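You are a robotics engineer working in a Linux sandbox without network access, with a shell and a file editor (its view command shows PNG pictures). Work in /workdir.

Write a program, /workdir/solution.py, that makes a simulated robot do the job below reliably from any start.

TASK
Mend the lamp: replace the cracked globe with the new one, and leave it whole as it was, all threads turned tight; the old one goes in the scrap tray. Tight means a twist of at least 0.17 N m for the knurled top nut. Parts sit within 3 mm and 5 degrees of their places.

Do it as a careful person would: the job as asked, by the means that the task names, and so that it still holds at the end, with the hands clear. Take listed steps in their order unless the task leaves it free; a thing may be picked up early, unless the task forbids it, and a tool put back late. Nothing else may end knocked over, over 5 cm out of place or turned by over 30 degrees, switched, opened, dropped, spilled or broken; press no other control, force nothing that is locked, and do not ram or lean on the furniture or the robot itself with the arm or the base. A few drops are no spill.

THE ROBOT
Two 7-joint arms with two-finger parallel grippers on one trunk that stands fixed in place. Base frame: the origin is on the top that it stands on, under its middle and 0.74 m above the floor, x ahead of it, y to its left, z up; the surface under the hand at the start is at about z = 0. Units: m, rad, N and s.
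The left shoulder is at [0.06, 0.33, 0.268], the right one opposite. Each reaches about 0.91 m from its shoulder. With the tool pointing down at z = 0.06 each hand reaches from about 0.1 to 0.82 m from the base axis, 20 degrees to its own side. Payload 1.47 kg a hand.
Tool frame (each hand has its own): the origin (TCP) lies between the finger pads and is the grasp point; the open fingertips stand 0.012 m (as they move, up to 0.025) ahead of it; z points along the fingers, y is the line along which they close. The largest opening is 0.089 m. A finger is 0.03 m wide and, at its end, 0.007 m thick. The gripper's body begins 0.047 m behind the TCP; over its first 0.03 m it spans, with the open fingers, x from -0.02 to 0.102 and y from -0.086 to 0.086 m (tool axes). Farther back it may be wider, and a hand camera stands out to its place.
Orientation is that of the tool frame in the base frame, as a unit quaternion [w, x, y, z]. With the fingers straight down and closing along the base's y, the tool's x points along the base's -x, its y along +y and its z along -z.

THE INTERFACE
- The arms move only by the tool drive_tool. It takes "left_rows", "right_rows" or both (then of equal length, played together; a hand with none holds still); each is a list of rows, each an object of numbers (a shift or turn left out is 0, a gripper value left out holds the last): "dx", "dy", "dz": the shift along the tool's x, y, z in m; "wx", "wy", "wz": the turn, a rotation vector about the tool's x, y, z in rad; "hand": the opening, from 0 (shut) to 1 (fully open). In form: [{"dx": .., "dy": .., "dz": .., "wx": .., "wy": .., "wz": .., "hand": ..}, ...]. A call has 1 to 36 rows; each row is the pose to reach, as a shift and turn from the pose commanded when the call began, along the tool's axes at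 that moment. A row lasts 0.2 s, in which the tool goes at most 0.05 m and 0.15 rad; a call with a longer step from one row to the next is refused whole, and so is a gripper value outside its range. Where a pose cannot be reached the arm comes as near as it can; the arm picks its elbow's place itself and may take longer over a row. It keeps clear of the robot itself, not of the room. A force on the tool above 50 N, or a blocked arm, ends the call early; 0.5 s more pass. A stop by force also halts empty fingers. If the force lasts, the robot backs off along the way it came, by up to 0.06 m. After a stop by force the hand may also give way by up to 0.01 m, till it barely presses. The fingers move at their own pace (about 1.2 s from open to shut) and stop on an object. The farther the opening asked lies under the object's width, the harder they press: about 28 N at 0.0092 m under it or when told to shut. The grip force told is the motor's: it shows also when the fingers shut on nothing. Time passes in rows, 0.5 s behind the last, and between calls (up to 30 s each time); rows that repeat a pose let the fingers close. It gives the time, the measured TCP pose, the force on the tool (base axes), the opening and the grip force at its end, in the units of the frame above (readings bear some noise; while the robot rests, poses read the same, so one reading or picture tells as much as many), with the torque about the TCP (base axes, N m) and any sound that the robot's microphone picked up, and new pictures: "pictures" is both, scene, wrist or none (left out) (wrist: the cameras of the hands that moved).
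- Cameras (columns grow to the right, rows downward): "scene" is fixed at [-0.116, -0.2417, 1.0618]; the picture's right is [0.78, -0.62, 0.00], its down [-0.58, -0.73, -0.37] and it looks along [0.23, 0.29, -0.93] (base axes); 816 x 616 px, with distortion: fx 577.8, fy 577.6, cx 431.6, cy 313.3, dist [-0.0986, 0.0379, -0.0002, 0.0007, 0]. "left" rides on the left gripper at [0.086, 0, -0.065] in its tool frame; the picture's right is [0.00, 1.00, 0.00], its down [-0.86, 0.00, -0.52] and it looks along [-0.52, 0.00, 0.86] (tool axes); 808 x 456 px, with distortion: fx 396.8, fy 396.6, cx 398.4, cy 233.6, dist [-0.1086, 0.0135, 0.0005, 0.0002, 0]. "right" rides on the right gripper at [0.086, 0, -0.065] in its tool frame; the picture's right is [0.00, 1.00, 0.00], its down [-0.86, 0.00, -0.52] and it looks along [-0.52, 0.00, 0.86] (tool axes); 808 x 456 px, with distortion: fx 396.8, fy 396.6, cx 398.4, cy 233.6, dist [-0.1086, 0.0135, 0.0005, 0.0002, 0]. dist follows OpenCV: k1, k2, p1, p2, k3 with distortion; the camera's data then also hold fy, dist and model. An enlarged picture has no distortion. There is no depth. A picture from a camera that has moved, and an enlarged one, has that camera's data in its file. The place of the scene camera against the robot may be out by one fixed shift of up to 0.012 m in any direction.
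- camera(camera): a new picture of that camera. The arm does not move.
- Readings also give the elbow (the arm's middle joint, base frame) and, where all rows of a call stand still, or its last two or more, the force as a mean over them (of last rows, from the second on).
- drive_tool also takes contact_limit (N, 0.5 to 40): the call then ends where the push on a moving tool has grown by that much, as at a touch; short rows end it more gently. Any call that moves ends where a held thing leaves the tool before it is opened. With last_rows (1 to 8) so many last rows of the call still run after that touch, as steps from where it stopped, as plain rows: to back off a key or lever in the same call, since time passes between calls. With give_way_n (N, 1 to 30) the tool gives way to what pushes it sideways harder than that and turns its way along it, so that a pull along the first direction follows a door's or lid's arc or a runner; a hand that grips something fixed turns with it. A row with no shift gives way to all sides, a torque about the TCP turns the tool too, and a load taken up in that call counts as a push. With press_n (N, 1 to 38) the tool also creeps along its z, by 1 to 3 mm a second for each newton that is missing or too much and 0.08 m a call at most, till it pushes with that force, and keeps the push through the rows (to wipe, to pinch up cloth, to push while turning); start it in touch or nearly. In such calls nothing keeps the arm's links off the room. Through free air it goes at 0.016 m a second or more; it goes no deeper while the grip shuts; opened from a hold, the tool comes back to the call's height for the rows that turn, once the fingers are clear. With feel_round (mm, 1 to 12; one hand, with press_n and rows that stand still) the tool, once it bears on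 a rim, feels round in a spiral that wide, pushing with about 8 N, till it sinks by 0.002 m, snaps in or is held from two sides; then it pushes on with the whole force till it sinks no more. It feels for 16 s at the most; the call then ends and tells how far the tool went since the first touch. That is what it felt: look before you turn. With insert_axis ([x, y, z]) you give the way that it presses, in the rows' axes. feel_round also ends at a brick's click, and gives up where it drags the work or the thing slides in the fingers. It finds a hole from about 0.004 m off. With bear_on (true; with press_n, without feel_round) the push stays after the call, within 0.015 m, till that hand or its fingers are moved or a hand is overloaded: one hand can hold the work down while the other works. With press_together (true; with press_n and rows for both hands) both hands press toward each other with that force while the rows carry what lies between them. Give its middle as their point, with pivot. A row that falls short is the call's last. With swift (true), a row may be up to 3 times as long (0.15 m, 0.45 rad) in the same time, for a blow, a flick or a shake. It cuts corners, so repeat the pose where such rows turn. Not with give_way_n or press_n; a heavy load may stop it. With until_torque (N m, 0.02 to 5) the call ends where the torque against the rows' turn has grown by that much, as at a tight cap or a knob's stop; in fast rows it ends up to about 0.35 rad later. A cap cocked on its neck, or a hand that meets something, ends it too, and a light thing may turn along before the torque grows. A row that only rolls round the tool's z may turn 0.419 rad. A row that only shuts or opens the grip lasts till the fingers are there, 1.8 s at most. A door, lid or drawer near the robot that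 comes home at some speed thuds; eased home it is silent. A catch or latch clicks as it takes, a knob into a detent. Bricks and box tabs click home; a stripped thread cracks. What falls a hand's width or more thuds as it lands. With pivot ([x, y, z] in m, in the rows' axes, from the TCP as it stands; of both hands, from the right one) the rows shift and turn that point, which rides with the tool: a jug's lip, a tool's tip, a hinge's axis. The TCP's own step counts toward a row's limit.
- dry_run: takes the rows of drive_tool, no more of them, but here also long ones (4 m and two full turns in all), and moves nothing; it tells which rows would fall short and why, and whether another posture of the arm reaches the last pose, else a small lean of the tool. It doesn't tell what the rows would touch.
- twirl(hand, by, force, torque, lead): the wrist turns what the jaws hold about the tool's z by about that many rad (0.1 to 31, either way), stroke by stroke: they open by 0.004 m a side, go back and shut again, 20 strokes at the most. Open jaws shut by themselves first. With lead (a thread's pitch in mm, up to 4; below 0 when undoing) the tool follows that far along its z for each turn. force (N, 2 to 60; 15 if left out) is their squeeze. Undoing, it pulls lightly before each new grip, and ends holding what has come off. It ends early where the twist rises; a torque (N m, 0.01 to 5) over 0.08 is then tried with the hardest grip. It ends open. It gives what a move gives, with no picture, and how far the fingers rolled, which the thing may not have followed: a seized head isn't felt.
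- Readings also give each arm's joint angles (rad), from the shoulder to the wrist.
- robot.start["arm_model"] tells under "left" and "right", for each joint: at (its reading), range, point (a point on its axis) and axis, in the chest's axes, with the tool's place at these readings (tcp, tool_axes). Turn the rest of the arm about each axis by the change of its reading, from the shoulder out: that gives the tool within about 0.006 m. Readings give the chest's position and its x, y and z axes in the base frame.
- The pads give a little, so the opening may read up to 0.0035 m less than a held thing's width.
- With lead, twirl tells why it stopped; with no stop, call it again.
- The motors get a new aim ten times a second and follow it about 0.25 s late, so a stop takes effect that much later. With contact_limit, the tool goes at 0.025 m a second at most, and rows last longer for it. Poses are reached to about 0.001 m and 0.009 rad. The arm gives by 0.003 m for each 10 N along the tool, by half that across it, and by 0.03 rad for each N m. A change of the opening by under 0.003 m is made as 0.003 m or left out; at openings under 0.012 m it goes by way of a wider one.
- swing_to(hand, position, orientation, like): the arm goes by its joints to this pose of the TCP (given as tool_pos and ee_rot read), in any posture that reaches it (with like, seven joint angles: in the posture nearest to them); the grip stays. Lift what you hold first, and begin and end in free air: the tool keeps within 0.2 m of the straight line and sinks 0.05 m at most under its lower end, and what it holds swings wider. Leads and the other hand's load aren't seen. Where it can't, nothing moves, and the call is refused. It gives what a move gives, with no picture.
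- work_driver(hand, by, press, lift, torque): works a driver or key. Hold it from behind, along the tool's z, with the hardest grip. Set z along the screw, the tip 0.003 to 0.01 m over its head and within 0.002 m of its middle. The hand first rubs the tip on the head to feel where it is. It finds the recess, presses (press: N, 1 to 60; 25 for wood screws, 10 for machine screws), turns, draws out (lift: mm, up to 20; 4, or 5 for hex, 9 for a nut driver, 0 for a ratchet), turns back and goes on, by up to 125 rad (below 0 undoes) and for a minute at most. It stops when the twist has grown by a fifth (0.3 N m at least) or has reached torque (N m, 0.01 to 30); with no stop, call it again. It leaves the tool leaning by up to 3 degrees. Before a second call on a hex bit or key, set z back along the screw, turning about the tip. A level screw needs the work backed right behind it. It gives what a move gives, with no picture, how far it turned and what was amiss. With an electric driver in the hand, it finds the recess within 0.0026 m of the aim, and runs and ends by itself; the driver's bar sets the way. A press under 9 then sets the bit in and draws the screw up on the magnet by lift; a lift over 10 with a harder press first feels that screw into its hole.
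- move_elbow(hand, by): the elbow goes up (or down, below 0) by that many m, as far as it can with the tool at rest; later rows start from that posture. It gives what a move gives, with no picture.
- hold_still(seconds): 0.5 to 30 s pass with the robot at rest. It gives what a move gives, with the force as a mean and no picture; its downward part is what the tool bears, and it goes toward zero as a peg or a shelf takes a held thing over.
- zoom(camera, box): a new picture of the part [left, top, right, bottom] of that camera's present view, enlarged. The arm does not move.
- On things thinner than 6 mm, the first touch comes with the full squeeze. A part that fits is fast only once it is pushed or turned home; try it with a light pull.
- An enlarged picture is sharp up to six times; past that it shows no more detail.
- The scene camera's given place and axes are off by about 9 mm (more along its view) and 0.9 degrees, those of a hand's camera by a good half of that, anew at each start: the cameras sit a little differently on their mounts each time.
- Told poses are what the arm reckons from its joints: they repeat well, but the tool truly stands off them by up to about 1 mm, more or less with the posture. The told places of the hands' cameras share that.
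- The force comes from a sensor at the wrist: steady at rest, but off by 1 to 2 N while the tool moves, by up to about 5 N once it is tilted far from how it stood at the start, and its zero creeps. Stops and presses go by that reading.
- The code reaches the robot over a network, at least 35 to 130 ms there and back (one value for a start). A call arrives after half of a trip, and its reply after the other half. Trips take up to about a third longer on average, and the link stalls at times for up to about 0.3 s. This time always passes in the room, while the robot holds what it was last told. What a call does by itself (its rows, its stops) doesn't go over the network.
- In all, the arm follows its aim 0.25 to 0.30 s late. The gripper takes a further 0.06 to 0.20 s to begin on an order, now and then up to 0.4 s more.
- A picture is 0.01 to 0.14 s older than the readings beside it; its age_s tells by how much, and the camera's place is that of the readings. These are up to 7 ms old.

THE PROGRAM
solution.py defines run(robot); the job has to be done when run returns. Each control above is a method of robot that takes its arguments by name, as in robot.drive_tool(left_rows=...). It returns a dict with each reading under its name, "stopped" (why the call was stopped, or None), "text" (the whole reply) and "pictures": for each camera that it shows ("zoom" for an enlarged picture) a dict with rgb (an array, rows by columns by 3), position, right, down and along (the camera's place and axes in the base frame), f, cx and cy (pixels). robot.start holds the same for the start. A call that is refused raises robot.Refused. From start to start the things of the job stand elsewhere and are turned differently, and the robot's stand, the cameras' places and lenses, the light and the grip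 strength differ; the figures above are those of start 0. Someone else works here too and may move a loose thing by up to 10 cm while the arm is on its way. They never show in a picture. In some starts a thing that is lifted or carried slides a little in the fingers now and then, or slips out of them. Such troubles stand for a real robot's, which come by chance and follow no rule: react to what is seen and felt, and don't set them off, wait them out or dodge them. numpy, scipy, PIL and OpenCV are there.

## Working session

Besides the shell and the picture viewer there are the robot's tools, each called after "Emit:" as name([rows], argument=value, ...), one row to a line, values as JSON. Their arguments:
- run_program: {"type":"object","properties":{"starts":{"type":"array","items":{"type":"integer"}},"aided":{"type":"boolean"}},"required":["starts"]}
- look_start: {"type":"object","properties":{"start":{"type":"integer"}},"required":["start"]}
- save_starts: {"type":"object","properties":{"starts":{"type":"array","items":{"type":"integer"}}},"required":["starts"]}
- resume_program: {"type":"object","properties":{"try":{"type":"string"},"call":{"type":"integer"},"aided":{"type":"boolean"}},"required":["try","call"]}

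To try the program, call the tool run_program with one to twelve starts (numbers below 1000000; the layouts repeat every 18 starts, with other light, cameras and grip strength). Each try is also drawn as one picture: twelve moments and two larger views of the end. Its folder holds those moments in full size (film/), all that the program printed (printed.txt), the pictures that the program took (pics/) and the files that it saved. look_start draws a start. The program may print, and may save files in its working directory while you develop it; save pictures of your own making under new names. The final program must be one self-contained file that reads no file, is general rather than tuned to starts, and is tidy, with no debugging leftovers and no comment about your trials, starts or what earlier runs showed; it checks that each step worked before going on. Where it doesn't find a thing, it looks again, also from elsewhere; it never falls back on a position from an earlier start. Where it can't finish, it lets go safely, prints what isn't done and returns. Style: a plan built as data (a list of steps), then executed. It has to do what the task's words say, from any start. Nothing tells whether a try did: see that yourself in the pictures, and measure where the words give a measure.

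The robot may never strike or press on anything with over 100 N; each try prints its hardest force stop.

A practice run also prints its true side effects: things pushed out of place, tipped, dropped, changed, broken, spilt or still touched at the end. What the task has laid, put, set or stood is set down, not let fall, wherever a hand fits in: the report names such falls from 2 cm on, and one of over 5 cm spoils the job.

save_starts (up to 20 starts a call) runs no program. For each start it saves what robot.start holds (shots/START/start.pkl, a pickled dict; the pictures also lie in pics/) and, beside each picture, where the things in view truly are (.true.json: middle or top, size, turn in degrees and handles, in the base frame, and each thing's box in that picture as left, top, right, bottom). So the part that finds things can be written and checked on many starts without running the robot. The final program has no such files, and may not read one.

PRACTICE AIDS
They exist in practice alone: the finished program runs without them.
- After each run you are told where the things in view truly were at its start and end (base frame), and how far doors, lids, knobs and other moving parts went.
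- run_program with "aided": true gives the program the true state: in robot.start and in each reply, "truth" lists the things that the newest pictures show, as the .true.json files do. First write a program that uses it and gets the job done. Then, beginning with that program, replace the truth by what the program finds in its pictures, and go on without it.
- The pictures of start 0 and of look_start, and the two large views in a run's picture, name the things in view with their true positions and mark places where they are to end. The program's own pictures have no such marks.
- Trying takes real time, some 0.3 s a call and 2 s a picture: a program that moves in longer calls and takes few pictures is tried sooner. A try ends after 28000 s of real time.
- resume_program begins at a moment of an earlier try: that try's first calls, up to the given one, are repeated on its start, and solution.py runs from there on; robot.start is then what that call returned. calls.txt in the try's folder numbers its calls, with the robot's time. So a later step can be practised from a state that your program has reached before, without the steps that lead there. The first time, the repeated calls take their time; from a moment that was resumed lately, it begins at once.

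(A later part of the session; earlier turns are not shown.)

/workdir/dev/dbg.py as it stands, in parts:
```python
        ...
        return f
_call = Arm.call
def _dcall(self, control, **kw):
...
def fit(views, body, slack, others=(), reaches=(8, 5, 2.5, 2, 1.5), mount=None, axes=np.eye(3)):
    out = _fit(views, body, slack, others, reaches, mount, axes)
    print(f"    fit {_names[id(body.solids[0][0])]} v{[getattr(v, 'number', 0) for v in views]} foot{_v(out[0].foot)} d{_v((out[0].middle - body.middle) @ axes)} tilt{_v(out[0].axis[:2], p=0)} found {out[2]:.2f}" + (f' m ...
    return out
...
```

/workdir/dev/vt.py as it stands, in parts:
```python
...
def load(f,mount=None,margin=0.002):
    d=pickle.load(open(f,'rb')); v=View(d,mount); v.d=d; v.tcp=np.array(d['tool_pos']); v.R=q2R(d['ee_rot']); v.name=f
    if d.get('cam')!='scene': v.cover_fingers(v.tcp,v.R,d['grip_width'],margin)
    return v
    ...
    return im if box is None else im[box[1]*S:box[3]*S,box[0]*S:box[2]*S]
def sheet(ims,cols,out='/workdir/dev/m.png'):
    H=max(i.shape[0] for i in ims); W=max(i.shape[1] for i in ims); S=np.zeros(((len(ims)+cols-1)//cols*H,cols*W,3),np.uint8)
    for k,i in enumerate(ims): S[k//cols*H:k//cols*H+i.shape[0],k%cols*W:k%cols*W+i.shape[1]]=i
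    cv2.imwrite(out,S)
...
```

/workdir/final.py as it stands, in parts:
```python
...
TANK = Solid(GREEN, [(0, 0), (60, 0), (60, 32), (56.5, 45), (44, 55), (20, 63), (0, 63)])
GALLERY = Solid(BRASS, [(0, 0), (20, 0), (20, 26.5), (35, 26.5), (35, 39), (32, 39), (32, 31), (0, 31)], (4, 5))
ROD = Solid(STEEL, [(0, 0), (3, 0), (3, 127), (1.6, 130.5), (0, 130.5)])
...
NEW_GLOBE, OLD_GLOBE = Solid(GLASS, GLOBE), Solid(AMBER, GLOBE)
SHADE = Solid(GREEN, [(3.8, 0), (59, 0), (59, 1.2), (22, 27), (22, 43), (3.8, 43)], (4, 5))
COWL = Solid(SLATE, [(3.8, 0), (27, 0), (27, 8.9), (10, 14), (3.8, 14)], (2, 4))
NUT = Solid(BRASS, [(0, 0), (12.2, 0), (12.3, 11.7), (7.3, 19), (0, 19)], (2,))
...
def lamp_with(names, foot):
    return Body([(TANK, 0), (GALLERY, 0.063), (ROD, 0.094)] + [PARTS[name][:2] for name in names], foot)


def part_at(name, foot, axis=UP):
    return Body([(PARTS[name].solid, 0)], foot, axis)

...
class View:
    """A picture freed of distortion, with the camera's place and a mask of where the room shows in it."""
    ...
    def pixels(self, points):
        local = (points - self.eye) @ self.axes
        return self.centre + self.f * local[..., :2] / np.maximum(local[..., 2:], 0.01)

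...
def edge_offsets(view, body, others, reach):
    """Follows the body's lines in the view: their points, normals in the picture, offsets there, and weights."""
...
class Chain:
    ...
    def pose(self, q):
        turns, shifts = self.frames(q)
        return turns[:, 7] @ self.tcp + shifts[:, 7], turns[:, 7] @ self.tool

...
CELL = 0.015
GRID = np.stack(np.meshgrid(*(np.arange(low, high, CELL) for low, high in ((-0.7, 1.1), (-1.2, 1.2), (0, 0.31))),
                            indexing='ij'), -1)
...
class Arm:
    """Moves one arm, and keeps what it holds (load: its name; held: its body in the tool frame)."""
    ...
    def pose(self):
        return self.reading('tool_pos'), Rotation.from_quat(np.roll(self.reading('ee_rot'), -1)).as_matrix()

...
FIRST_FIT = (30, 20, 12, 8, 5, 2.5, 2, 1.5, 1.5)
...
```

```bash
cd /workdir && grep -E '^  #(19|[2-5][0-9]|6[0-5]) ' runs/014_start2/printed.txt | sed 's/ q\[[^]]*\]//; s/<shade[^>]*>//; s/<cowl[^>]*>//; s/<old[^>]*>//' | cut -c1-190
```

```text
  #19 t46 r rows11 wz4.00  p[438.1 -198.4 239.1] e[0.0 -0.4 -1.9] r[-3 2 2] w34.5 F[0.2 0.4 -0.3] T0.00
  #20 t47 r rows1 wz-0.00  p[438.1 -198.4 238.8] e[0.3 -0.3 -2.6] r[1 2 2] w34.5 F[0.1 0.6 -0.1] T0.00
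  #21 t48 r rows1 wz0.00  p[438.1 -198.1 239.0] e[0.3 -0.0 -2.4] r[-0 0 2] w24.1 F[2.2 0.8 -0.3] T0.00
  #22 t52 r rows15 wz-4.00 {'press_n': 5} p[438.3 -197.8 239.6] e[0.5 0.3 -1.8] r[2 -4 -0] w23.1 F[1.2 -0.2 4.7] T-0.02
  #23 t54 r rows1 wz0.00  p[438.2 -197.8 239.6] e[-0.1 0.0 0.0] r[0 0 0] w34.5 F[0.1 0.2 -0.4] T0.00
  #24 t57 r rows11 wz4.00  p[437.4 -197.6 237.3] e[-0.9 0.2 -2.3] r[0 3 -5] w34.5 F[-1.0 1.8 5.1] T0.01
  #25 t58 r rows1 wz-0.00  p[437.0 -198.9 237.7] e[-0.8 -0.8 -4.4] r[-0 0 -0] w34.5 F[0.0 0.5 -0.7] T0.01
  #26 t59 r rows1 wz0.00  p[438.0 -198.3 239.2] e[0.2 -0.2 -2.9] r[-2 1 2] w23.7 F[2.0 1.9 0.6] T0.02
  #27 t63 r rows15 wz-4.00 {'press_n': 5} p[438.1 -198.0 239.7] e[0.3 0.1 -2.4] r[-0 0 -0] w23.1 F[0.5 2.0 4.2] T-0.02
  #28 t64 r rows1 wz0.00  p[438.1 -197.9 239.7] e[0.0 0.1 0.0] r[0 0 0] w34.5 F[0.1 0.2 -0.4] T0.00
  #29 t67 r rows11 wz4.00  p[437.1 -198.0 237.4] e[-1.0 0.0 -2.3] r[-8 2 -8] w34.5 F[-0.9 0.8 3.2] T0.01
  #30 t68 r rows1 wz0.00  p[436.5 -198.3 238.4] e[-1.3 -0.2 -4.3] r[-9 5 -2] w34.5 F[-0.1 0.5 -0.3] T-0.01
  #31 t70 r rows1 wz0.00  p[437.7 -197.9 239.2] e[-0.1 0.2 -3.5] r[-7 -1 -0] w24.1 F[2.3 1.7 -0.6] T0.02 <nut [438 -198 226] y107 t0>
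  #32 t73 r rows15 wz-4.00 {'press_n': 5} p[437.9 -198.2 239.5] e[0.1 -0.1 -3.2] r[-2 -2 -0] w23.1 F[-1.0 -0.4 6.1] T-0.02
  #33 t75 r rows1 wz0.00  p[437.9 -198.3 239.5] e[0.0 -0.1 0.0] r[2 -0 0] w35.2 F[-0.1 0.3 -0.2] T0.00
  #34 t78 r rows11 wz4.00  p[436.7 -197.9 237.5] e[-1.2 0.3 -2.0] r[-6 4 -2] w35.2 F[-0.7 0.6 3.2] T0.01
  #35 t78 r rows1 wz0.00  p[436.8 -198.3 239.3] e[-1.0 -0.2 -4.0] r[1 6 -0] w35.2 F[0.2 -0.1 -0.1] T0.00
  #36 t80 r rows1 wz0.00  p[437.4 -197.9 239.5] e[-0.4 0.2 -3.8] r[0 4 -0] w23.7 F[2.1 1.5 -0.6] T0.02
  #37 t84 r rows15 wz-4.00 {'press_n': 5} p[437.9 -198.0 239.9] e[0.1 0.1 -3.4] r[0 0 0] w23.1 F[-0.5 0.1 5.8] T-0.03
  #38 t85 r rows1 wz0.00  p[437.9 -198.1 239.9] e[0.0 -0.1 0.0] r[0 0 0] w35.2 F[-0.2 0.5 -0.5] T0.00
  #39 t88 r rows11 wz4.00  p[436.5 -197.7 237.3] e[-1.4 0.3 -2.6] r[3 5 -5] w35.6 F[-0.8 1.6 2.8] T0.01
  #40 t89 r rows1 wz0.00  p[436.1 -199.0 240.1] e[-1.7 -0.9 -3.9] r[1 6 2] w35.2 F[0.0 0.3 -0.4] T0.00
  #41 t90 r rows1 wz0.00  p[437.0 -198.1 240.0] e[-0.8 -0.0 -4.0] r[3 5 2] w23.7 F[1.2 2.4 -0.6] T0.03  
  #42 t94 r rows15 wz-4.00 {'press_n': 5} p[438.0 -198.5 240.4] e[0.2 -0.4 -3.6] r[0 0 0] w23.1 F[2.0 0.8 5.0] T-0.03
  #43 t95 r rows1 wz0.00  p[437.9 -198.5 240.4] e[-0.1 0.0 0.0] r[0 0 0] w35.2 F[-0.1 0.1 -0.5] T0.00
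  #44 t98 r rows11 wz4.00  p[436.4 -198.1 237.4] e[-1.6 0.4 -3.0] r[1 6 -5] w35.2 F[-0.8 0.9 2.4] T0.02
  #45 t99 r rows1 wz0.00  p[435.9 -198.3 240.2] e[-1.9 -0.2 -4.4] r[0 9 4] w35.2 F[-0.1 0.5 -0.5] T0.00
  #46 t100 r rows1 wz0.00  p[436.8 -198.2 241.6] e[-1.0 -0.1 -3.0] r[1 6 2] w23.1 F[2.4 1.4 -0.6] T0.00 <nut [437 -199 228] y58 t0>
  #47 t104 r rows15 wz-4.00 {'press_n': 5} p[438.1 -198.5 241.9] e[0.3 -0.4 -2.7] r[2 -6 -2] w23.1 F[2.1 1.0 5.5] T-0.02
  #48 t106 r rows1 wz0.00  p[438.1 -198.6 241.8] e[0.0 -0.1 -0.1] r[0 0 0] w34.5 F[0.0 0.7 -0.4] T0.00
  #49 t109 r rows11 wz4.00  p[436.4 -197.9 238.5] e[-1.7 0.6 -3.4] r[-3 12 4] w34.5 F[0.4 0.2 -0.4] T0.00
  #50 t110 r rows1 wz0.00  p[436.1 -197.2 241.3] e[-1.7 0.9 -4.0] r[-1 14 6] w34.5 F[0.1 0.5 -0.6] T0.00
  #51 t111 r rows1 wz0.00  p[436.7 -197.1 241.3] e[-1.1 1.0 -4.0] r[1 11 6] w23.1 F[2.7 1.0 -0.5] T0.03
  #52 t114 r rows15 wz-4.00 {'press_n': 5} p[439.0 -198.5 242.0] e[1.2 -0.4 -3.3] r[-4 0 -2] w23.1 F[3.8 -1.1 4.4] T-0.02
  #53 t116 r rows1 wz0.00  p[439.1 -198.6 241.9] e[0.1 -0.1 -0.1] r[0 0 0] w35.2 F[0.1 0.4 -0.3] T0.00
  #54 t119 r rows11 wz4.00  p[436.2 -198.0 238.0] e[-2.8 0.5 -4.0] r[1 15 2] w35.2 F[0.1 0.3 -0.5] T0.00
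  #55 t120 r rows1 wz-0.00  p[435.6 -197.9 242.1] e[-2.2 0.2 -3.8] r[-3 15 8] w35.2 F[0.2 0.4 -0.4] T0.00
  #56 t121 r rows1 wz0.00  p[435.8 -196.9 242.4] e[-2.0 1.2 -3.5] r[1 11 8] w23.1 F[1.8 2.1 -0.6] T0.03
  #57 t125 r rows15 wz-4.00 {'press_n': 5} p[437.4 -197.2 243.4] e[-0.4 0.9 -2.5] r[4 2 4] w23.1 F[3.6 1.1 6.0] T-0.03   <nut [435 -197 230] y16 t1>  <tank [436 -197 113] y137 t1>
  #58 t127 r rows10 wz0.00 {'contact': 7} p[435.2 -197.8 242.7] e[-2.2 -0.6 -9.7] r[-5 8 4] w23.1 F[1.3 1.4 -2.1] T0.01 STOP stopped in row 10 (right hand): the force on the tool changed by 
  #59 t128 r rows1 wz0.00  p[435.2 -197.8 242.7] e[0.0 0.0 -0.7] r[0 0 0] w23.1 F[1.2 1.2 -3.0] T0.01
  #60 t130 r rows1 wz0.00  p[435.1 -197.5 243.6] e[-0.1 0.3 0.2] r[0 2 -0] w35.2 F[0.1 0.4 -0.5] T0.00
  #61 t132 r rows11 wz4.00  p[435.1 -197.0 243.8] e[-0.1 0.8 0.4] r[3 1 -4] w35.2 F[0.0 0.3 -0.4] T0.00
  #62 t133 r rows1 wz-0.00  p[437.0 -197.4 246.8] e[-0.8 0.7 0.3] r[1 2 -2] w35.2 F[0.0 0.5 -0.4] T-0.01
  #63 t135 r rows1 wz0.00  p[437.2 -198.0 246.9] e[-0.6 0.1 0.4] r[-2 5 0] w23.1 F[-2.8 -0.9 0.7] T0.00   <nut [436 -196 230] y13 t1> 
  #64 t138 r rows15 wz-4.00 {'press_n': 5} p[437.3 -198.0 247.9] e[-0.5 0.1 1.4] r[-4 6 -8] w23.1 F[-4.3 -0.4 6.9] T-0.02   <nut [440 -199 231] y-119 t0>  <tank [437 -200 114] y141 t1>
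  #65 t141 r rows10 wz0.00 {'contact': 7} p[437.5 -198.1 253.1] e[0.2 -0.1 -3.8] r[0 0 2] w23.1 F[0.0 0.5 -1.1] T0.00   <nut [440 -199 236] y-119 t0>  <tank [435 -200 112] y141 t0>
```

```bash
cd /workdir && ls runs/014_start2/*.pkl | head -8 && cat > dev/lib.py <<'E'
import sys,glob,json,os
exec(open('/workdir/final.py').read()); exec(open('/workdir/dev/dbg.py').read().split("_call = Arm.call")[0])
import types
_mod = sys.modules['lampdev'] = types.ModuleType('lampdev')
for _c in (Job, Arm, Chain, Body, Tray, View, Room): _c.__module__ = 'lampdev'; setattr(_mod, _c.__name__, _c)
_solids = [TANK, GALLERY, ROD, NEW_GLOBE, OLD_GLOBE, SHADE, COWL, NUT]
def state(f):
    class U(pickle.Unpickler):
        def persistent_load(s, i): return None if i == 'robot' else _solids[i]
    return U(open(glob.glob(f)[0],'rb')).load()[0]
def view(run,n,mount='saved'):
    d=pickle.load(open(glob.glob(f'/workdir/runs/{run}*/view_{n:03d}.pkl')[0],'rb')); v=View(d['picture'],d['mount'] if isinstance(mount,str) else mount)
    for k in ('clear','roomy'): setattr(v,k,np.unpackbits(d[k])[:v.clear.size].reshape(v.clear.shape))
    v.d=d; v.number=n
    if d['camera']!='scene':
        v.pose,v.width,v.q,v.load,h=d['arms'][d['camera']]
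        v.held=v.load and part_at(v.load,v.pose[0]+v.pose[1]@h[0],v.pose[1]@h[1])
    if 'lamp' in d['things']: v.lamp=lamp_with(d['stack'],d['things']['lamp'][0])
    return v
def draw(v,bodies=(),others=(),S=1,box=None):
    im=cv2.resize(np.clip(v.rgb,0,255).astype(np.uint8)[:,:,::-1],None,fx=S,fy=S,interpolation=cv2.INTER_CUBIC)
    cv2.drawContours(im,cv2.findContours(cv2.resize(v.clear,None,fx=S,fy=S,interpolation=0),cv2.RETR_LIST,1)[0],-1,(255,128,0),1)
    for b in bodies:
        p,n,o,w=edge_offsets(v,b,[x for x in others if x is not b],1.5)
        for u,oo,ww in zip(v.pixels(p),o,w):
            cv2.circle(im,tuple(np.round(((u+.5)*S-.5)*8).astype(int)),8,(0,255,0) if abs(oo)<0.7 and ww>.3 else (0,0,255),-1,shift=3)
    im=im if box is None else im[box[1]*S:box[3]*S,box[0]*S:box[2]*S].copy()
    cv2.putText(im,str(v.number),(5,20),0,.7,(255,255,255),2); return im
def sheet(ims,cols,out='/workdir/dev/m.png'):
    H=max(i.shape[0] for i in ims); W=max(i.shape[1] for i in ims); S=np.zeros(((len(ims)+cols-1)//cols*H,cols*W,3),np.uint8)
    for k,i in enumerate(ims): S[k//cols*H:k//cols*H+i.shape[0],k%cols*W:k%cols*W+i.shape[1]]=i
    cv2.imwrite(out,S)
def topview(job,S=5):
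    room=job.room; h=((room.clutter<0)*GRID[...,2]).max(2)
    im=np.zeros(h.shape+(3,),np.uint8); im[room.bare>0]=(40,90,130); im[h>0]=np.stack([h[h>0]*600+60]*3,-1); im[abs(room.trust-.02)<.008]=(0,200,200)
    im=cv2.resize(im,None,fx=S,fy=S,interpolation=0)
    P=lambda p: tuple(int(x) for x in ((np.array(p)[:2]-GRID[0,0,0,:2])/CELL*S+S/2)[::-1])
    for b in job.things.values(): cv2.circle(im,P(b.foot),int(b.radius/CELL*S),(0,255,0),1)
    for b in ([.06,.33],[.06,-.33],[0,0]): cv2.circle(im,P(b),int(.057/CELL*S),(255,0,0),1)
    return im[15*S:110*S,20*S:140*S]
E
cat > dev/a.py <<'E'
exec(open('/workdir/dev/lib.py').read())
job=state('/workdir/runs/014*/state_4*'); ims=[topview(job)]
for n in (9,12,18):
    v=view('014',n); b=fit([v],v.held,[0.003, 0.0005, 0.003, 0.005, 0.04, 0], (), FIRST_FIT[1:], axes=v.pose[1])[0]; ims.append(draw(v,[b],S=2,box=(280,190,580,480)))
sheet(ims,2)
E
python3 dev/a.py
```

```text
runs/014_start2/state_1_call8.pkl
runs/014_start2/state_2_call74.pkl
runs/014_start2/state_3_call90.pkl
runs/014_start2/state_4_call106.pkl
runs/014_start2/view_000.pkl
runs/014_start2/view_001.pkl
runs/014_start2/view_002.pkl
runs/014_start2/view_003.pkl
```

View /workdir/dev/m.png

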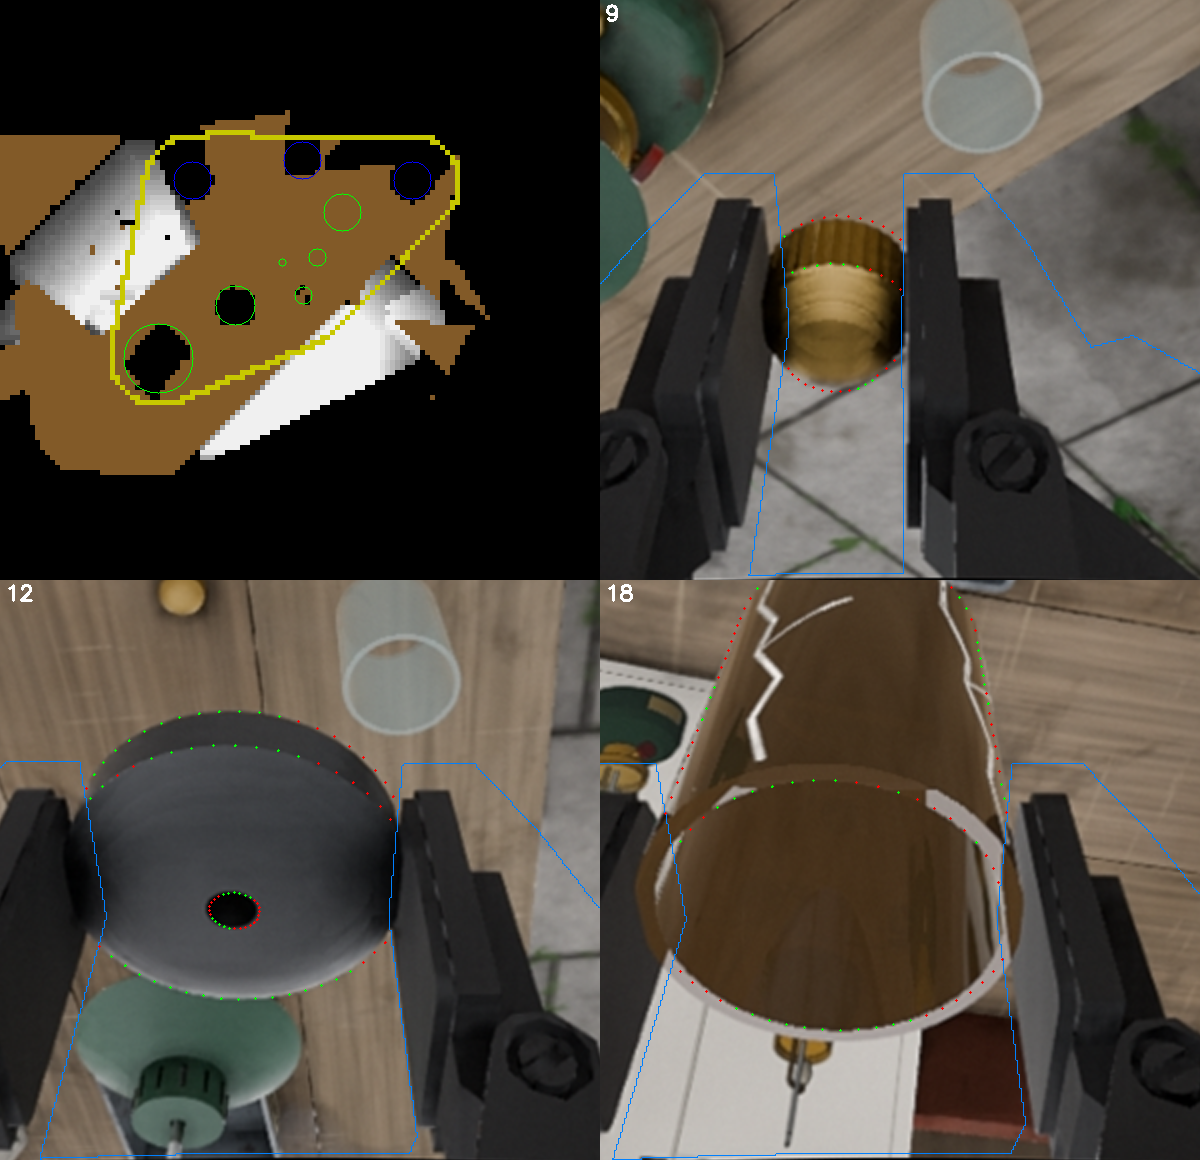

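```bash
cd /workdir; ls; wc -l src/*.py dev/*.py; cat build.sh; cat src/a_head.py src/b_shapes.py
```

```text
__pycache__
build.sh
dev
final.py
pics
runs
shots
solution.py
src
start0
    45 src/a_head.py
   152 src/b_shapes.py
   165 src/c_vision.py
    68 src/d_search.py
    99 src/e_chain.py
    52 src/f_room.py
   119 src/g_route.py
   121 src/h_arm.py
   197 src/i_job.py
   362 src/j_work.py
     5 dev/a.py
    45 dev/ba0.py
    44 dev/caps.py
    19 dev/col.py
   100 dev/dbg.py
    22 dev/ex1.py
    17 dev/ex2.py
    15 dev/ex3.py
    14 dev/ex4.py
    37 dev/ex5.py
    54 dev/ex6.py
    32 dev/ex7.py
    19 dev/ex8.py
    33 dev/hull.py
    16 dev/hull2.py
    29 dev/hull3.py
     7 dev/hull_f.py
    12 dev/k1.py
    11 dev/k2.py
    40 dev/lib.py
    14 dev/mont.py
    64 dev/prof.py
    20 dev/rect.py
    18 dev/summ.py
     9 dev/summ2.py
     7 dev/t1.py
     8 dev/t2.py
    10 dev/t3.py
    35 dev/t4.py
    15 dev/t5.py
    36 dev/t6.py
    11 dev/t7.py
    10 dev/t8.py
    12 dev/t9.py
    36 dev/vt.py
    92 dev/xl.py
  2348 total
#!/bin/sh
cd /workdir
cat src/*.py > final.py
if [ "$1" = final ]; then cp final.py solution.py; else cat final.py dev/dbg.py > solution.py; fi
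python3 -m py_compile solution.py && wc -l solution.py
"""Mend the lamp: strip it, swap the cracked globe for the new one, and build it up again."""
import itertools
from collections import namedtuple

import cv2
import numpy as np
from scipy import ndimage
from scipy.sparse.csgraph import dijkstra
from scipy.spatial.transform import Rotation

UP = np.array([0.0, 0.0, 1.0])
DOWNWARD = np.diag([-1.0, 1.0, -1.0])
CIRCLE = np.array([(np.cos(a), np.sin(a)) for a in np.arange(20) * np.pi / 10])


class Trouble(Exception):
    """A step did not work out as it should."""


def unit(v):
    return v / np.linalg.norm(v, axis=-1, keepdims=True)


def turned(rotvec):
    return Rotation.from_rotvec(rotvec).as_matrix()


def wrap(angle):
    return (angle + np.pi) % (2 * np.pi) - np.pi


def ramp(x, low, high):
    return np.clip((x - low) / (high - low), 0, 1)


def frame_of(axis):
    """Three axes as columns, the last along the given one."""
    first = unit(np.cross([0, 1, 0] if abs(axis[1]) < 0.9 else [1, 0, 0], axis))
    return np.column_stack([first, np.cross(axis, first), axis])


def fingertip(width):
    """How far the fingertips stand ahead of the TCP at this opening."""
    return np.sqrt(0.055 ** 2 - (width / 2 - 0.009) ** 2) - 0.030


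# ---------------------------------------------------------------- shapes

WOOD, GREEN, BRASS, SLATE, GLASS, AMBER, BLUE, RED, STEEL = range(9)


class Solid:
    """A body of revolution. Its outline is (radius, height) in mm, anticlockwise; creases are corners that show."""

    def __init__(self, colour, outline, creases=()):
        self.colour = colour
        self.r, self.z = np.array(outline, float).T / 1000
        self.radius, self.height, self.bore = self.r.max(), self.z.max(), self.r.min()
        self.crease = np.isin(np.arange(len(outline)), creases)
        self.dr, self.dz = np.roll(self.r, -1) - self.r, np.roll(self.z, -1) - self.z
        section = np.zeros((int(self.height * 4000) + 5, int(self.radius * 4000) + 5), np.uint8)
        cv2.fillPoly(section, [np.round(np.c_[self.r, self.z] * 4000 + [0, 2]).astype(np.int32)], 1)
        self.section = cv2.erode(section, np.ones((5, 5), np.uint8)).astype(bool)

    def holds(self, points):
        row = np.clip(points[..., 2] * 4000 + 2.5, 0, self.section.shape[0] - 1).astype(int)
        column = np.minimum(np.hypot(points[..., 0], points[..., 1]) * 4000 + 0.5, self.section.shape[1] - 1)
        return self.section[row, column.astype(int)]

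    def edges(self, eye):
        """Points and tangents of the lines that an eye sees on it, all in its own frame."""
        reach, bearing = np.hypot(eye[0], eye[1]), np.arctan2(eye[1], eye[0])
        points, tangents = [], []
        for i in np.flatnonzero(self.r > 0.001):
            angle = np.linspace(0, 2 * np.pi, int(24 + 1200 * self.r[i]), endpoint=False)
            before, after = (self.dz[k] * (reach * np.cos(angle - bearing) - self.r[i])
                             > self.dr[k] * (eye[2] - self.z[i]) for k in (i - 1, i))
            angle = angle[(before | after) if self.crease[i] else (before != after)]
            points.append(np.c_[self.r[i] * np.cos(angle), self.r[i] * np.sin(angle), self.z[i] + 0 * angle])
            tangents.append(np.c_[-np.sin(angle), np.cos(angle), 0 * angle])
        for i in np.flatnonzero((self.dz > 0.001) & (self.r > 0.001)):
            graze = (self.r[i] + self.dr[i] / self.dz[i] * (eye[2] - self.z[i])) / max(reach, 1e-6)
            count = int(1 + np.hypot(self.dr[i], self.dz[i]) / 0.004)
            for angle in bearing + np.array([1, -1]) * np.arccos(graze) if abs(graze) < 1 else ():
                flat = np.array([np.cos(angle), np.sin(angle), 0])
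                side = self.dr[i] * flat + self.dz[i] * UP
                points.append(self.r[i] * flat + self.z[i] * UP + np.outer((np.arange(count) + 0.5) / count, side))
                tangents.append(np.tile(unit(side), (count, 1)))
        return np.vstack(points), np.vstack(tangents)


class Body:
    """Solids that move as one, each as (solid, height of its foot), with the place of the foot and the axis."""

    def __init__(self, solids, foot, axis=UP):
        self.solids, self.foot, self.axis = solids, np.array(foot, float), np.array(axis, float)
        self.radius = max(solid.radius for solid, _ in solids)
        self.height = max(solid.height + lift for solid, lift in solids)
        self.colour = solids[0][0].colour
        self.hollow = min(solid.bore for solid, _ in solids) > 0.01

    @property
    def middle(self):
        return self.foot + self.axis * self.height / 2

    def moved(self, shift, turn=(0, 0, 0)):
        axis = turned(turn) @ self.axis if np.any(turn) else self.axis
        return Body(self.solids, self.middle + shift - axis * self.height / 2, axis)

    def hides(self, points, eye):
        """Which of the points it hides from the eye."""
        axes = frame_of(self.axis)
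        start, way = (points - self.foot) @ axes, unit(eye - points) @ axes
        steps = np.cumsum(np.linspace(0.0005, 0.004, 120))
        path = start[:, None] + way[:, None] * steps[:, None]
        return np.any([solid.holds(path - lift * UP).any(1) for solid, lift in self.solids], 0)

    def edges(self, eye):
        """Points, tangents, outward directions and colours of its lines."""
        axes = frame_of(self.axis)
        found = []
        for solid, lift in self.solids:
            points, tangents = solid.edges((eye - self.foot) @ axes - lift * UP)
            outward = points - UP * solid.height / 2
            found.append(((points + lift * UP) @ axes.T + self.foot, tangents @ axes.T, outward @ axes.T,
                          np.full(len(points), solid.colour)))
        return [np.concatenate(column) for column in zip(*found)]

    def rings(self, radii, heights):
        ring = CIRCLE @ frame_of(self.axis)[:, :2].T
        return self.foot + np.multiply.outer(radii, ring) + np.multiply.outer(heights, self.axis)[:, None]

    def drums(self):
        """Upright cylinders that hold it, as (x, y, radius, bottom, top)."""
        if self.axis[2] < 0.95:
            return [(*self.middle[:2], np.hypot(self.radius, self.height / 2), 0, self.middle[2] + self.radius)]
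        return [(*self.foot[:2], solid.radius, self.foot[2] + lift, self.foot[2] + lift + solid.height)
                for solid, lift in self.solids]

    def mouths(self):
        return self.rings([self.solids[0][0].bore] * 2, [0, self.height])

    def patches(self):
        """Convex sets of points that draw it from the foot up, each with its colour."""
        for solid, lift in self.solids:
            rings = self.rings(solid.r, solid.z + lift)
            for i in np.flatnonzero(solid.dz > 0):
                yield solid.colour, rings[i:i + 2].reshape(-1, 3)


class Tray(Body):
    """The scrap tray, as a block turned by a yaw."""
    axis, radius, height, hollow, colour = UP, 0.107, 0.04, False, BLUE

    def __init__(self, foot, yaw):
        self.foot, self.yaw = np.array(foot, float), yaw

    def moved(self, shift, turn=(0, 0, 0)):
        return Tray(self.foot + shift, self.yaw + turn[2])

    def drums(self):
        return [(*self.foot[:2], self.radius, 0, self.height)]

    def patches(self):
        corners = np.array(list(itertools.product((-0.084, 0.084), (-0.064, 0.064), (0, self.height))))
        yield BLUE, self.foot + corners @ turned(self.yaw * UP).T


TANK = Solid(GREEN, [(0, 0), (60, 0), (60, 32), (56.5, 45), (44, 55), (20, 63), (0, 63)])
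GALLERY = Solid(BRASS, [(0, 0), (20, 0), (20, 26.5), (35, 26.5), (35, 39), (32, 39), (32, 31), (0, 31)], (4, 5))
ROD = Solid(STEEL, [(0, 0), (3, 0), (3, 127), (1.6, 130.5), (0, 130.5)])
GLOBE = [(26, 0), (29, 0), (29, 80), (26, 80)]
NEW_GLOBE, OLD_GLOBE = Solid(GLASS, GLOBE), Solid(AMBER, GLOBE)
SHADE = Solid(GREEN, [(3.8, 0), (59, 0), (59, 1.2), (22, 27), (22, 43), (3.8, 43)], (4, 5))
COWL = Solid(SLATE, [(3.8, 0), (27, 0), (27, 8.9), (10, 14), (3.8, 14)], (2, 4))
NUT = Solid(BRASS, [(0, 0), (12.2, 0), (12.3, 11.7), (7.3, 19), (0, 19)], (2,))


# Heights of a part's foot on the lamp (seat), where it first meets the lamp on its way down (entry) and of the TCP
# over its foot (grip); the width that the jaws read on it, and the opening to go round it with.
Part = namedtuple('Part', 'solid seat entry grip width opening')
PARTS = {
    'cracked globe': Part(OLD_GLOBE, 0.094, 0.103, 0.088, 0.057, 0.089),
    'new globe': Part(NEW_GLOBE, 0.094, 0.103, 0.088, 0.057, 0.089),
    'shade': Part(SHADE, 0.157, 0.185, 0.0527, 0.0435, 0.068),
    'cowl': Part(COWL, 0.200, 0.2245, 0.024, 0.0528, 0.074),
    'top nut': Part(NUT, 0.214, 0.2245, 0.0268, 0.024, 0.045),
}
ROD_TIP, THREAD_START, THREAD_PITCH, TRAY_FLOOR = 0.2245, 0.2202, 0.001, 0.004


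def lamp_with(names, foot):
    return Body([(TANK, 0), (GALLERY, 0.063), (ROD, 0.094)] + [PARTS[name][:2] for name in names], foot)


def part_at(name, foot, axis=UP):
    return Body([(PARTS[name].solid, 0)], foot, axis)
```

```bash
cd /workdir; cat src/c_vision.py src/d_search.py
```

```text
# ---------------------------------------------------------------- pictures

def colour_maps(rgb):
    """For each colour of the job, how surely each pixel has it (0 to 1), judged against the bench's wood."""
    red, green, blue = np.log(cv2.GaussianBlur(rgb, (0, 0), 0.8) + 4).transpose(2, 0, 1)
    a, b = red - green, blue - green
    wood = np.array([0.125, -0.17, np.log(110)])
    for spread in (0.09, 0.06, 0.06):
        near = (np.hypot(a - wood[0], b - wood[1]) < spread) & (green > np.log(55))
        if near.mean() > 0.02:
            wood = np.array([np.median(x[near]) for x in (a, b, green)])
    a, b, light = a - wood[0], b - wood[1], green - wood[2]
    cool, tint = 0.8 * b - 0.6 * a, 0.8 * a + 0.6 * b
    tint = cv2.GaussianBlur(tint.astype(np.float32), (0, 0), 0.8)
    grey = ramp(abs(tint + 0.01), 0.08, 0.04)
    maps = {
        WOOD: ramp(cool - 0.08 * light, 0.11, 0.07) * ramp(cool, -0.30, -0.20) * ramp(abs(tint), 0.06, 0.035),
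        GREEN: ramp(tint, -0.10, -0.18) * ramp(cool, 0.10, 0.18),
        BRASS: ramp(tint, -0.03, -0.055) * ramp(abs(tint + 0.03 - 0.43 * cool), 0.10, 0.06) * ramp(cool, 0.05, 0.0),
        SLATE: grey * ramp(cool, 0.14, 0.20) * ramp(light, -1.9, -1.5) * ramp(light, 0.25, 0.05),
        GLASS: ramp(abs(tint + 0.2 * cool), 0.032, 0.016) * ramp(cool, 0.06, 0.11) * ramp(light, 0.06, 0.16),
        AMBER: ramp(cool, -0.04, -0.12) * ramp(light, -0.1, -0.3) * ramp(tint, 0.08, 0.04),
        BLUE: grey * ramp(cool, 0.22, 0.27) * ramp(cool, 0.46, 0.40),
        RED: ramp(tint, 0.12, 0.2),
        STEEL: grey * ramp(cool, 0.08, 0.14) * ramp(light, -0.2, 0.1),
    }
    return {colour: share.astype(np.float32) for colour, share in maps.items()}


class View:
    """A picture freed of distortion, with the camera's place and a mask of where the room shows in it."""

    def __init__(self, picture, mount=None):
        rgb = np.asarray(picture['rgb'], np.float32)
        lens = np.array([[picture['f'], 0, picture['cx']], [0, picture.get('fy', picture['f']), picture['cy']],
                         [0, 0, 1.0]])
        self.size = (rgb.shape[1] + 60, rgb.shape[0] + 30)
        self.f, self.centre = picture['f'], np.array([picture['cx'] + 30, picture['cy'] + 15])
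        plain = np.array([[self.f, 0, self.centre[0]], [0, self.f, self.centre[1]], [0, 0, 1.0]])
        dist = np.array(picture.get('dist', [0] * 5), float)
        source = cv2.initUndistortRectifyMap(lens, dist, None, plain, self.size, cv2.CV_32FC1)
        self.rgb = np.maximum(cv2.remap(rgb, *source, cv2.INTER_CUBIC), 0)
        inside = cv2.remap(np.ones(rgb.shape[:2], np.uint8), *source, cv2.INTER_NEAREST)
        self.clear, self.roomy = cv2.erode(inside, np.ones((5, 5), np.uint8)), np.ones_like(inside)
        self.colours = colour_maps(self.rgb)
        self.tones = np.sqrt(self.rgb + 4)
        self.told_eye = np.array(picture['position'], float)
        told_axes = np.array([picture[key] for key in ('right', 'down', 'along')], float).T
        self.told_axes = Rotation.from_matrix(told_axes).as_matrix()
        self.remount(mount)

    def remount(self, mount):
        """Corrects the told place by a shift and a turn in the camera's axes, if these are known."""
        self.doubt, mount = (0.02, np.zeros(6)) if mount is None else (0.004, mount)
        self.eye = self.told_eye + self.told_axes @ mount[:3]
        self.axes = self.told_axes @ turned(mount[3:])

    def depth(self, points):
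        return (points - self.eye) @ self.axes[:, 2]

    def pixels(self, points):
        local = (points - self.eye) @ self.axes
        return self.centre + self.f * local[..., :2] / np.maximum(local[..., 2:], 0.01)

    def place(self, pixels, height):
        """Where the rays through these pixels come to that height."""
        flat = (np.asarray(pixels, float) - self.centre) / self.f
        way = np.concatenate([flat, np.ones(flat.shape[:-1] + (1,))], -1) @ self.axes.T
        return self.eye + way * (height - self.eye[2]) / np.minimum(way[..., 2:], -1e-3)

    def sample(self, image, pixels):
        flat = np.clip(pixels, -9, 3000).astype(np.float32).reshape(-1, pixels.shape[-2], 2)
        return cv2.remap(image, flat, None, cv2.INTER_LINEAR).reshape(pixels.shape[:-1] + image.shape[2:])

    def fill(self, image, points, value, corner=0, zoom=1):
        pixels = (np.clip(self.pixels(points), -9000, 9000) - corner) * zoom
        cv2.fillConvexPoly(image, cv2.convexHull(np.round(pixels * 8).astype(np.int32)), int(value), shift=3)

    def cover_balls(self, centres, radii, within=np.inf):
        """Marks where the robot shows; only what is nearer than within hides the things looked for."""
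        for centre, radius, depth in zip(centres, radii, self.depth(centres)):
            if depth > radius:
                outline = centre + radius * CIRCLE @ frame_of(unit(centre - self.eye))[:, :2].T
                self.fill(self.clear if depth < within else self.roomy, outline, 0)

    def cover_body(self, body):
        for _, points in body.patches():
            self.fill(self.clear, body.middle + 1.1 * (points - body.middle), 0)

    def cover_fingers(self, tcp, axes, width, margin):
        tip, inner = fingertip(width) + margin, width / 2 - margin / 2
        finger = [(inner, tip), (inner + 0.009 + margin, tip), (inner + 0.015 + margin, tip - 0.016),
                  (inner + 0.024 + margin, tip - 0.05), (inner, tip - 0.05)]
        lever = [(inner + 0.004, tip - 0.042), (inner + 0.026 + margin, tip - 0.034), (0.086, -0.05), (0.012, -0.05)]
        for side, corners in itertools.product((-1, 1), (finger, lever)):
            points = [(x * (0.015 + margin), side * y, z) for x in (-1, 1) for y, z in corners]
            self.fill(self.clear, tcp + np.array(points) @ axes.T, 0)


def edge_offsets(view, body, others, reach):
    """Follows the body's lines in the view: their points, normals in the picture, offsets there, and weights."""
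    points, tangents, outward, colours = body.edges(view.eye)
    pixels = view.pixels(points)
    keep = view.sample(view.clear, pixels[None])[0] > 0
    for other in [body] + others:
        keep[keep] = ~other.hides(points[keep], view.eye)
    points, pixels, colours = points[keep], pixels[keep], colours[keep]
    if len(points) == 0:
        return points, pixels, np.zeros(0), np.zeros(0)
    along = unit(view.pixels(points + 1e-4 * tangents[keep]) - pixels + 1e-9)
    normal = along[:, ::-1] * [1, -1]
    normal *= np.sign(np.sum(normal * (view.pixels(points + 0.01 * outward[keep]) - pixels), 1, keepdims=True) + 1e-9)
    step = max(0.5, reach / 12)
    run = np.arange(-20, 21) * step
    grid = pixels[:, None, None] + normal[:, None, None] * run[:, None, None] \
        + along[:, None, None] * np.array([-1.5, 0, 1.5])[:, None]
    if reach > 3:
        share = np.zeros(grid.shape[:2])
        for colour in set(colours):
            share[colours == colour] = view.sample(view.colours[colour], grid[colours == colour]).mean(2)
        strength = ndimage.correlate1d(share, np.r_[np.ones(6), 0, -np.ones(6)] / 6, axis=1)
    else:
        tones = view.sample(view.tones, grid).mean(2)
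        slope = ndimage.gaussian_filter1d(tones, 1.5, axis=1, order=1) / step
        hue = slope - slope.mean(2, keepdims=True)
        strength = np.sqrt(np.sum(slope ** 2 + 8 * hue ** 2, 2)) / 1.5
    usable = ndimage.minimum_filter1d(view.sample(view.clear, grid).min(2), 5, axis=1)
    best = 1 + np.argmax((strength * usable * np.exp(-0.5 * (run / reach) ** 2))[:, 1:-1], 1)
    low, top, high = (strength[np.arange(len(best)), best + k] for k in (-1, 0, 1))
    offset = run[best] + step * np.clip((high - low) / (2 * np.maximum(2 * top - low - high, 1e-6)), -1, 1)
    return points, normal, offset, ramp(top, 0.15, 0.6) * usable[np.arange(len(best)), best]


def fit(views, body, slack, others=(), reaches=(8, 5, 2.5, 2, 1.5), mount=None, axes=np.eye(3)):
    """Fits a body's lines to the views; slack says how far it may shift along and turn about the axes.
    With a mount, that is fitted too. Returns the body, the mount and the share of its lines that were found."""
    prior = np.r_[np.maximum(slack, 1e-6), np.array([0.007] * 3 + [0.008] * 3) * (1e-5 if mount is None else 1),
                  np.full(3 * len(views), 0.0004 if len(views) > 1 else 1e-6)]
    state = np.zeros(len(prior))
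    if mount is not None:
        state[6:12] = mount
    for reach in reaches:
        rows, offsets, weights = [], [], []
        for k, view in enumerate(views):
            if mount is not None:
                view.remount(state[6:12])
            posed = body.moved(axes @ (state[:3] + state[12 + 3 * k:15 + 3 * k]), axes @ state[3:6])
            points, normal, offset, weight = edge_offsets(view, posed, list(others), reach)
            local = (points - view.eye) @ view.axes
            pull = view.f / local[:, 2:] * np.c_[normal, -np.sum(normal * local[:, :2], 1) / local[:, 2]]
            row = np.zeros((len(points), len(prior)))
            row[:, :3] = row[:, 12 + 3 * k:15 + 3 * k] = pull @ view.axes.T @ axes
            row[:, 3:6] = np.cross((points - posed.middle) @ axes, row[:, :3])
            row[:, 6:9], row[:, 9:12] = -pull, np.cross(pull, local)
            rows.append(row), offsets.append(offset), weights.append(weight)
        rows, offsets, weights = (np.concatenate(x) for x in (rows, offsets, weights))
        change = np.zeros(len(prior))
        for scale in np.array([1.0, 0.6, 0.4, 0.3, 0.3]) * reach:
            trust = weights / (1 + ((offsets - rows @ change) / scale) ** 2) ** 2 / (1.5 + scale) ** 2
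            change = np.linalg.solve(rows.T * trust @ rows + np.diag(prior ** -2.0),
                                     rows.T * trust @ offsets - state / prior ** 2)
        state += change
    found = np.sum((weights > 0.3) & (abs(offsets - rows @ change) < 1.0)) / max(len(offsets), 25)
    return body.moved(axes @ state[:3], axes @ state[3:6]), state[6:12], found

def likeness(view, body, shifts):
    """How well the body, shifted by each of these, matches the view's colours, and how much of it would show."""
    depth, middle, pixels = view.depth(body.middle), view.pixels(body.middle), view.pixels(body.middle + shifts)
    if depth < body.height / 2 + 0.03:
        return np.zeros((2, len(shifts)))
    span = view.f * body.radius / depth
    left, top, right, bottom = np.clip(np.r_[pixels.min(0) - span, pixels.max(0) + span], 0, 2000).astype(int)
    if view.colours[body.colour][top:bottom, left:right].sum() < 0.25 * span ** 2:
        return np.zeros(len(shifts)), view.sample(view.clear, pixels[None])[0]
    places, patches = pixels - middle, list(body.patches())
    pixels = np.clip(view.pixels(np.vstack([points for _, points in patches])), -500, 1400)
    low, high = pixels.min(0), pixels.max(0) + 1
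    zoom = min(1.0, 36 / min(high - low))
    corner, pad = low - 7 / zoom, np.ceil(abs(places).max(0) * zoom).astype(int) + 1
    size = np.ceil((high - low) * zoom).astype(int) + 15
    drawing = np.full(size[::-1], -1, np.int16)
    for colour, points in patches:
        view.fill(drawing, points, colour, corner, zoom)
    if body.hollow:
        ends = np.zeros((2,) + drawing.shape, np.uint8)
        for end, ring in zip(ends, body.mouths()):
            view.fill(end, ring, 1, corner, zoom)
        drawing[ends.all(0)] = -1
    window = np.array([[zoom, 0, pad[0] - corner[0] * zoom], [0, zoom, pad[1] - corner[1] * zoom]])

    def cut(image):
        return cv2.warpAffine(image, window, tuple(size + 2 * pad))

    def total(image, mask):
        return view.sample(cv2.matchTemplate(image, mask.astype(np.float32), cv2.TM_CCORR), (places * zoom + pad)[None])[0]

    clear, score, weight, shown = cut(view.clear).astype(np.float32), 0, 1e-6, 0
    for colour in set(np.unique(drawing)) - {-1}:
        within = (drawing == colour).astype(np.uint8)
        band = cv2.dilate(within, cv2.getStructuringElement(cv2.MORPH_ELLIPSE, (11, 11))) - within
        has, area = cut(view.colours[colour]) * clear, np.maximum(total(clear, within), 0)
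        contrast = total(has, within) / (area + 1) - total(has, band) / (total(clear, band) + 1)
        score, weight, shown = score + contrast * np.sqrt(area), weight + np.sqrt(area), shown + area
    return score / weight, shown / np.sum(drawing >= 0)


def search(views, bodies, reach):
    """Slides each body over the bench, as far as reach; returns the best matches as (score, body), best first."""
    step = 0.003 if reach < 0.2 else 0.006
    count = int(np.ceil(reach / 0.06 - 0.5)) * 2 + 1
    cells = int(0.06 / step)
    run = (np.arange(cells) - (cells - 1) / 2) * step
    shifts = np.array([(x, y, 0) for x in run for y in run])
    found = []
    for body in bodies:
        total, weight = np.zeros((2, count * cells, count * cells))
        for view in views:
            score, shown = np.zeros((2,) + total.shape)
            for i, j in itertools.product(range(count), repeat=2):
                tile = np.s_[i * cells:(i + 1) * cells, j * cells:(j + 1) * cells]
                there = body.moved(np.array([i - count // 2, j - count // 2, 0]) * 0.06)
                score[tile], shown[tile] = (x.reshape(cells, cells) for x in likeness(view, there, shifts))
            score *= shown
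            if len(views) > 1:
                score = 0.1 * score + 0.9 * ndimage.maximum_filter(score, 1 + 2 * int(view.doubt / step))
            total, weight = total + score, weight + shown
        score = total / (0.8 * weight + 0.2 * np.maximum(weight, 1.5))
        peaks = np.argwhere((score == ndimage.maximum_filter(score, int(0.05 / step))) & (score > 0.1))
        found += [(score[i, j], body.moved(np.r_[(np.array([i, j]) - (len(score) - 1) / 2) * step, 0]))
                  for i, j in peaks]
    return sorted(found, key=lambda match: -match[0])
```

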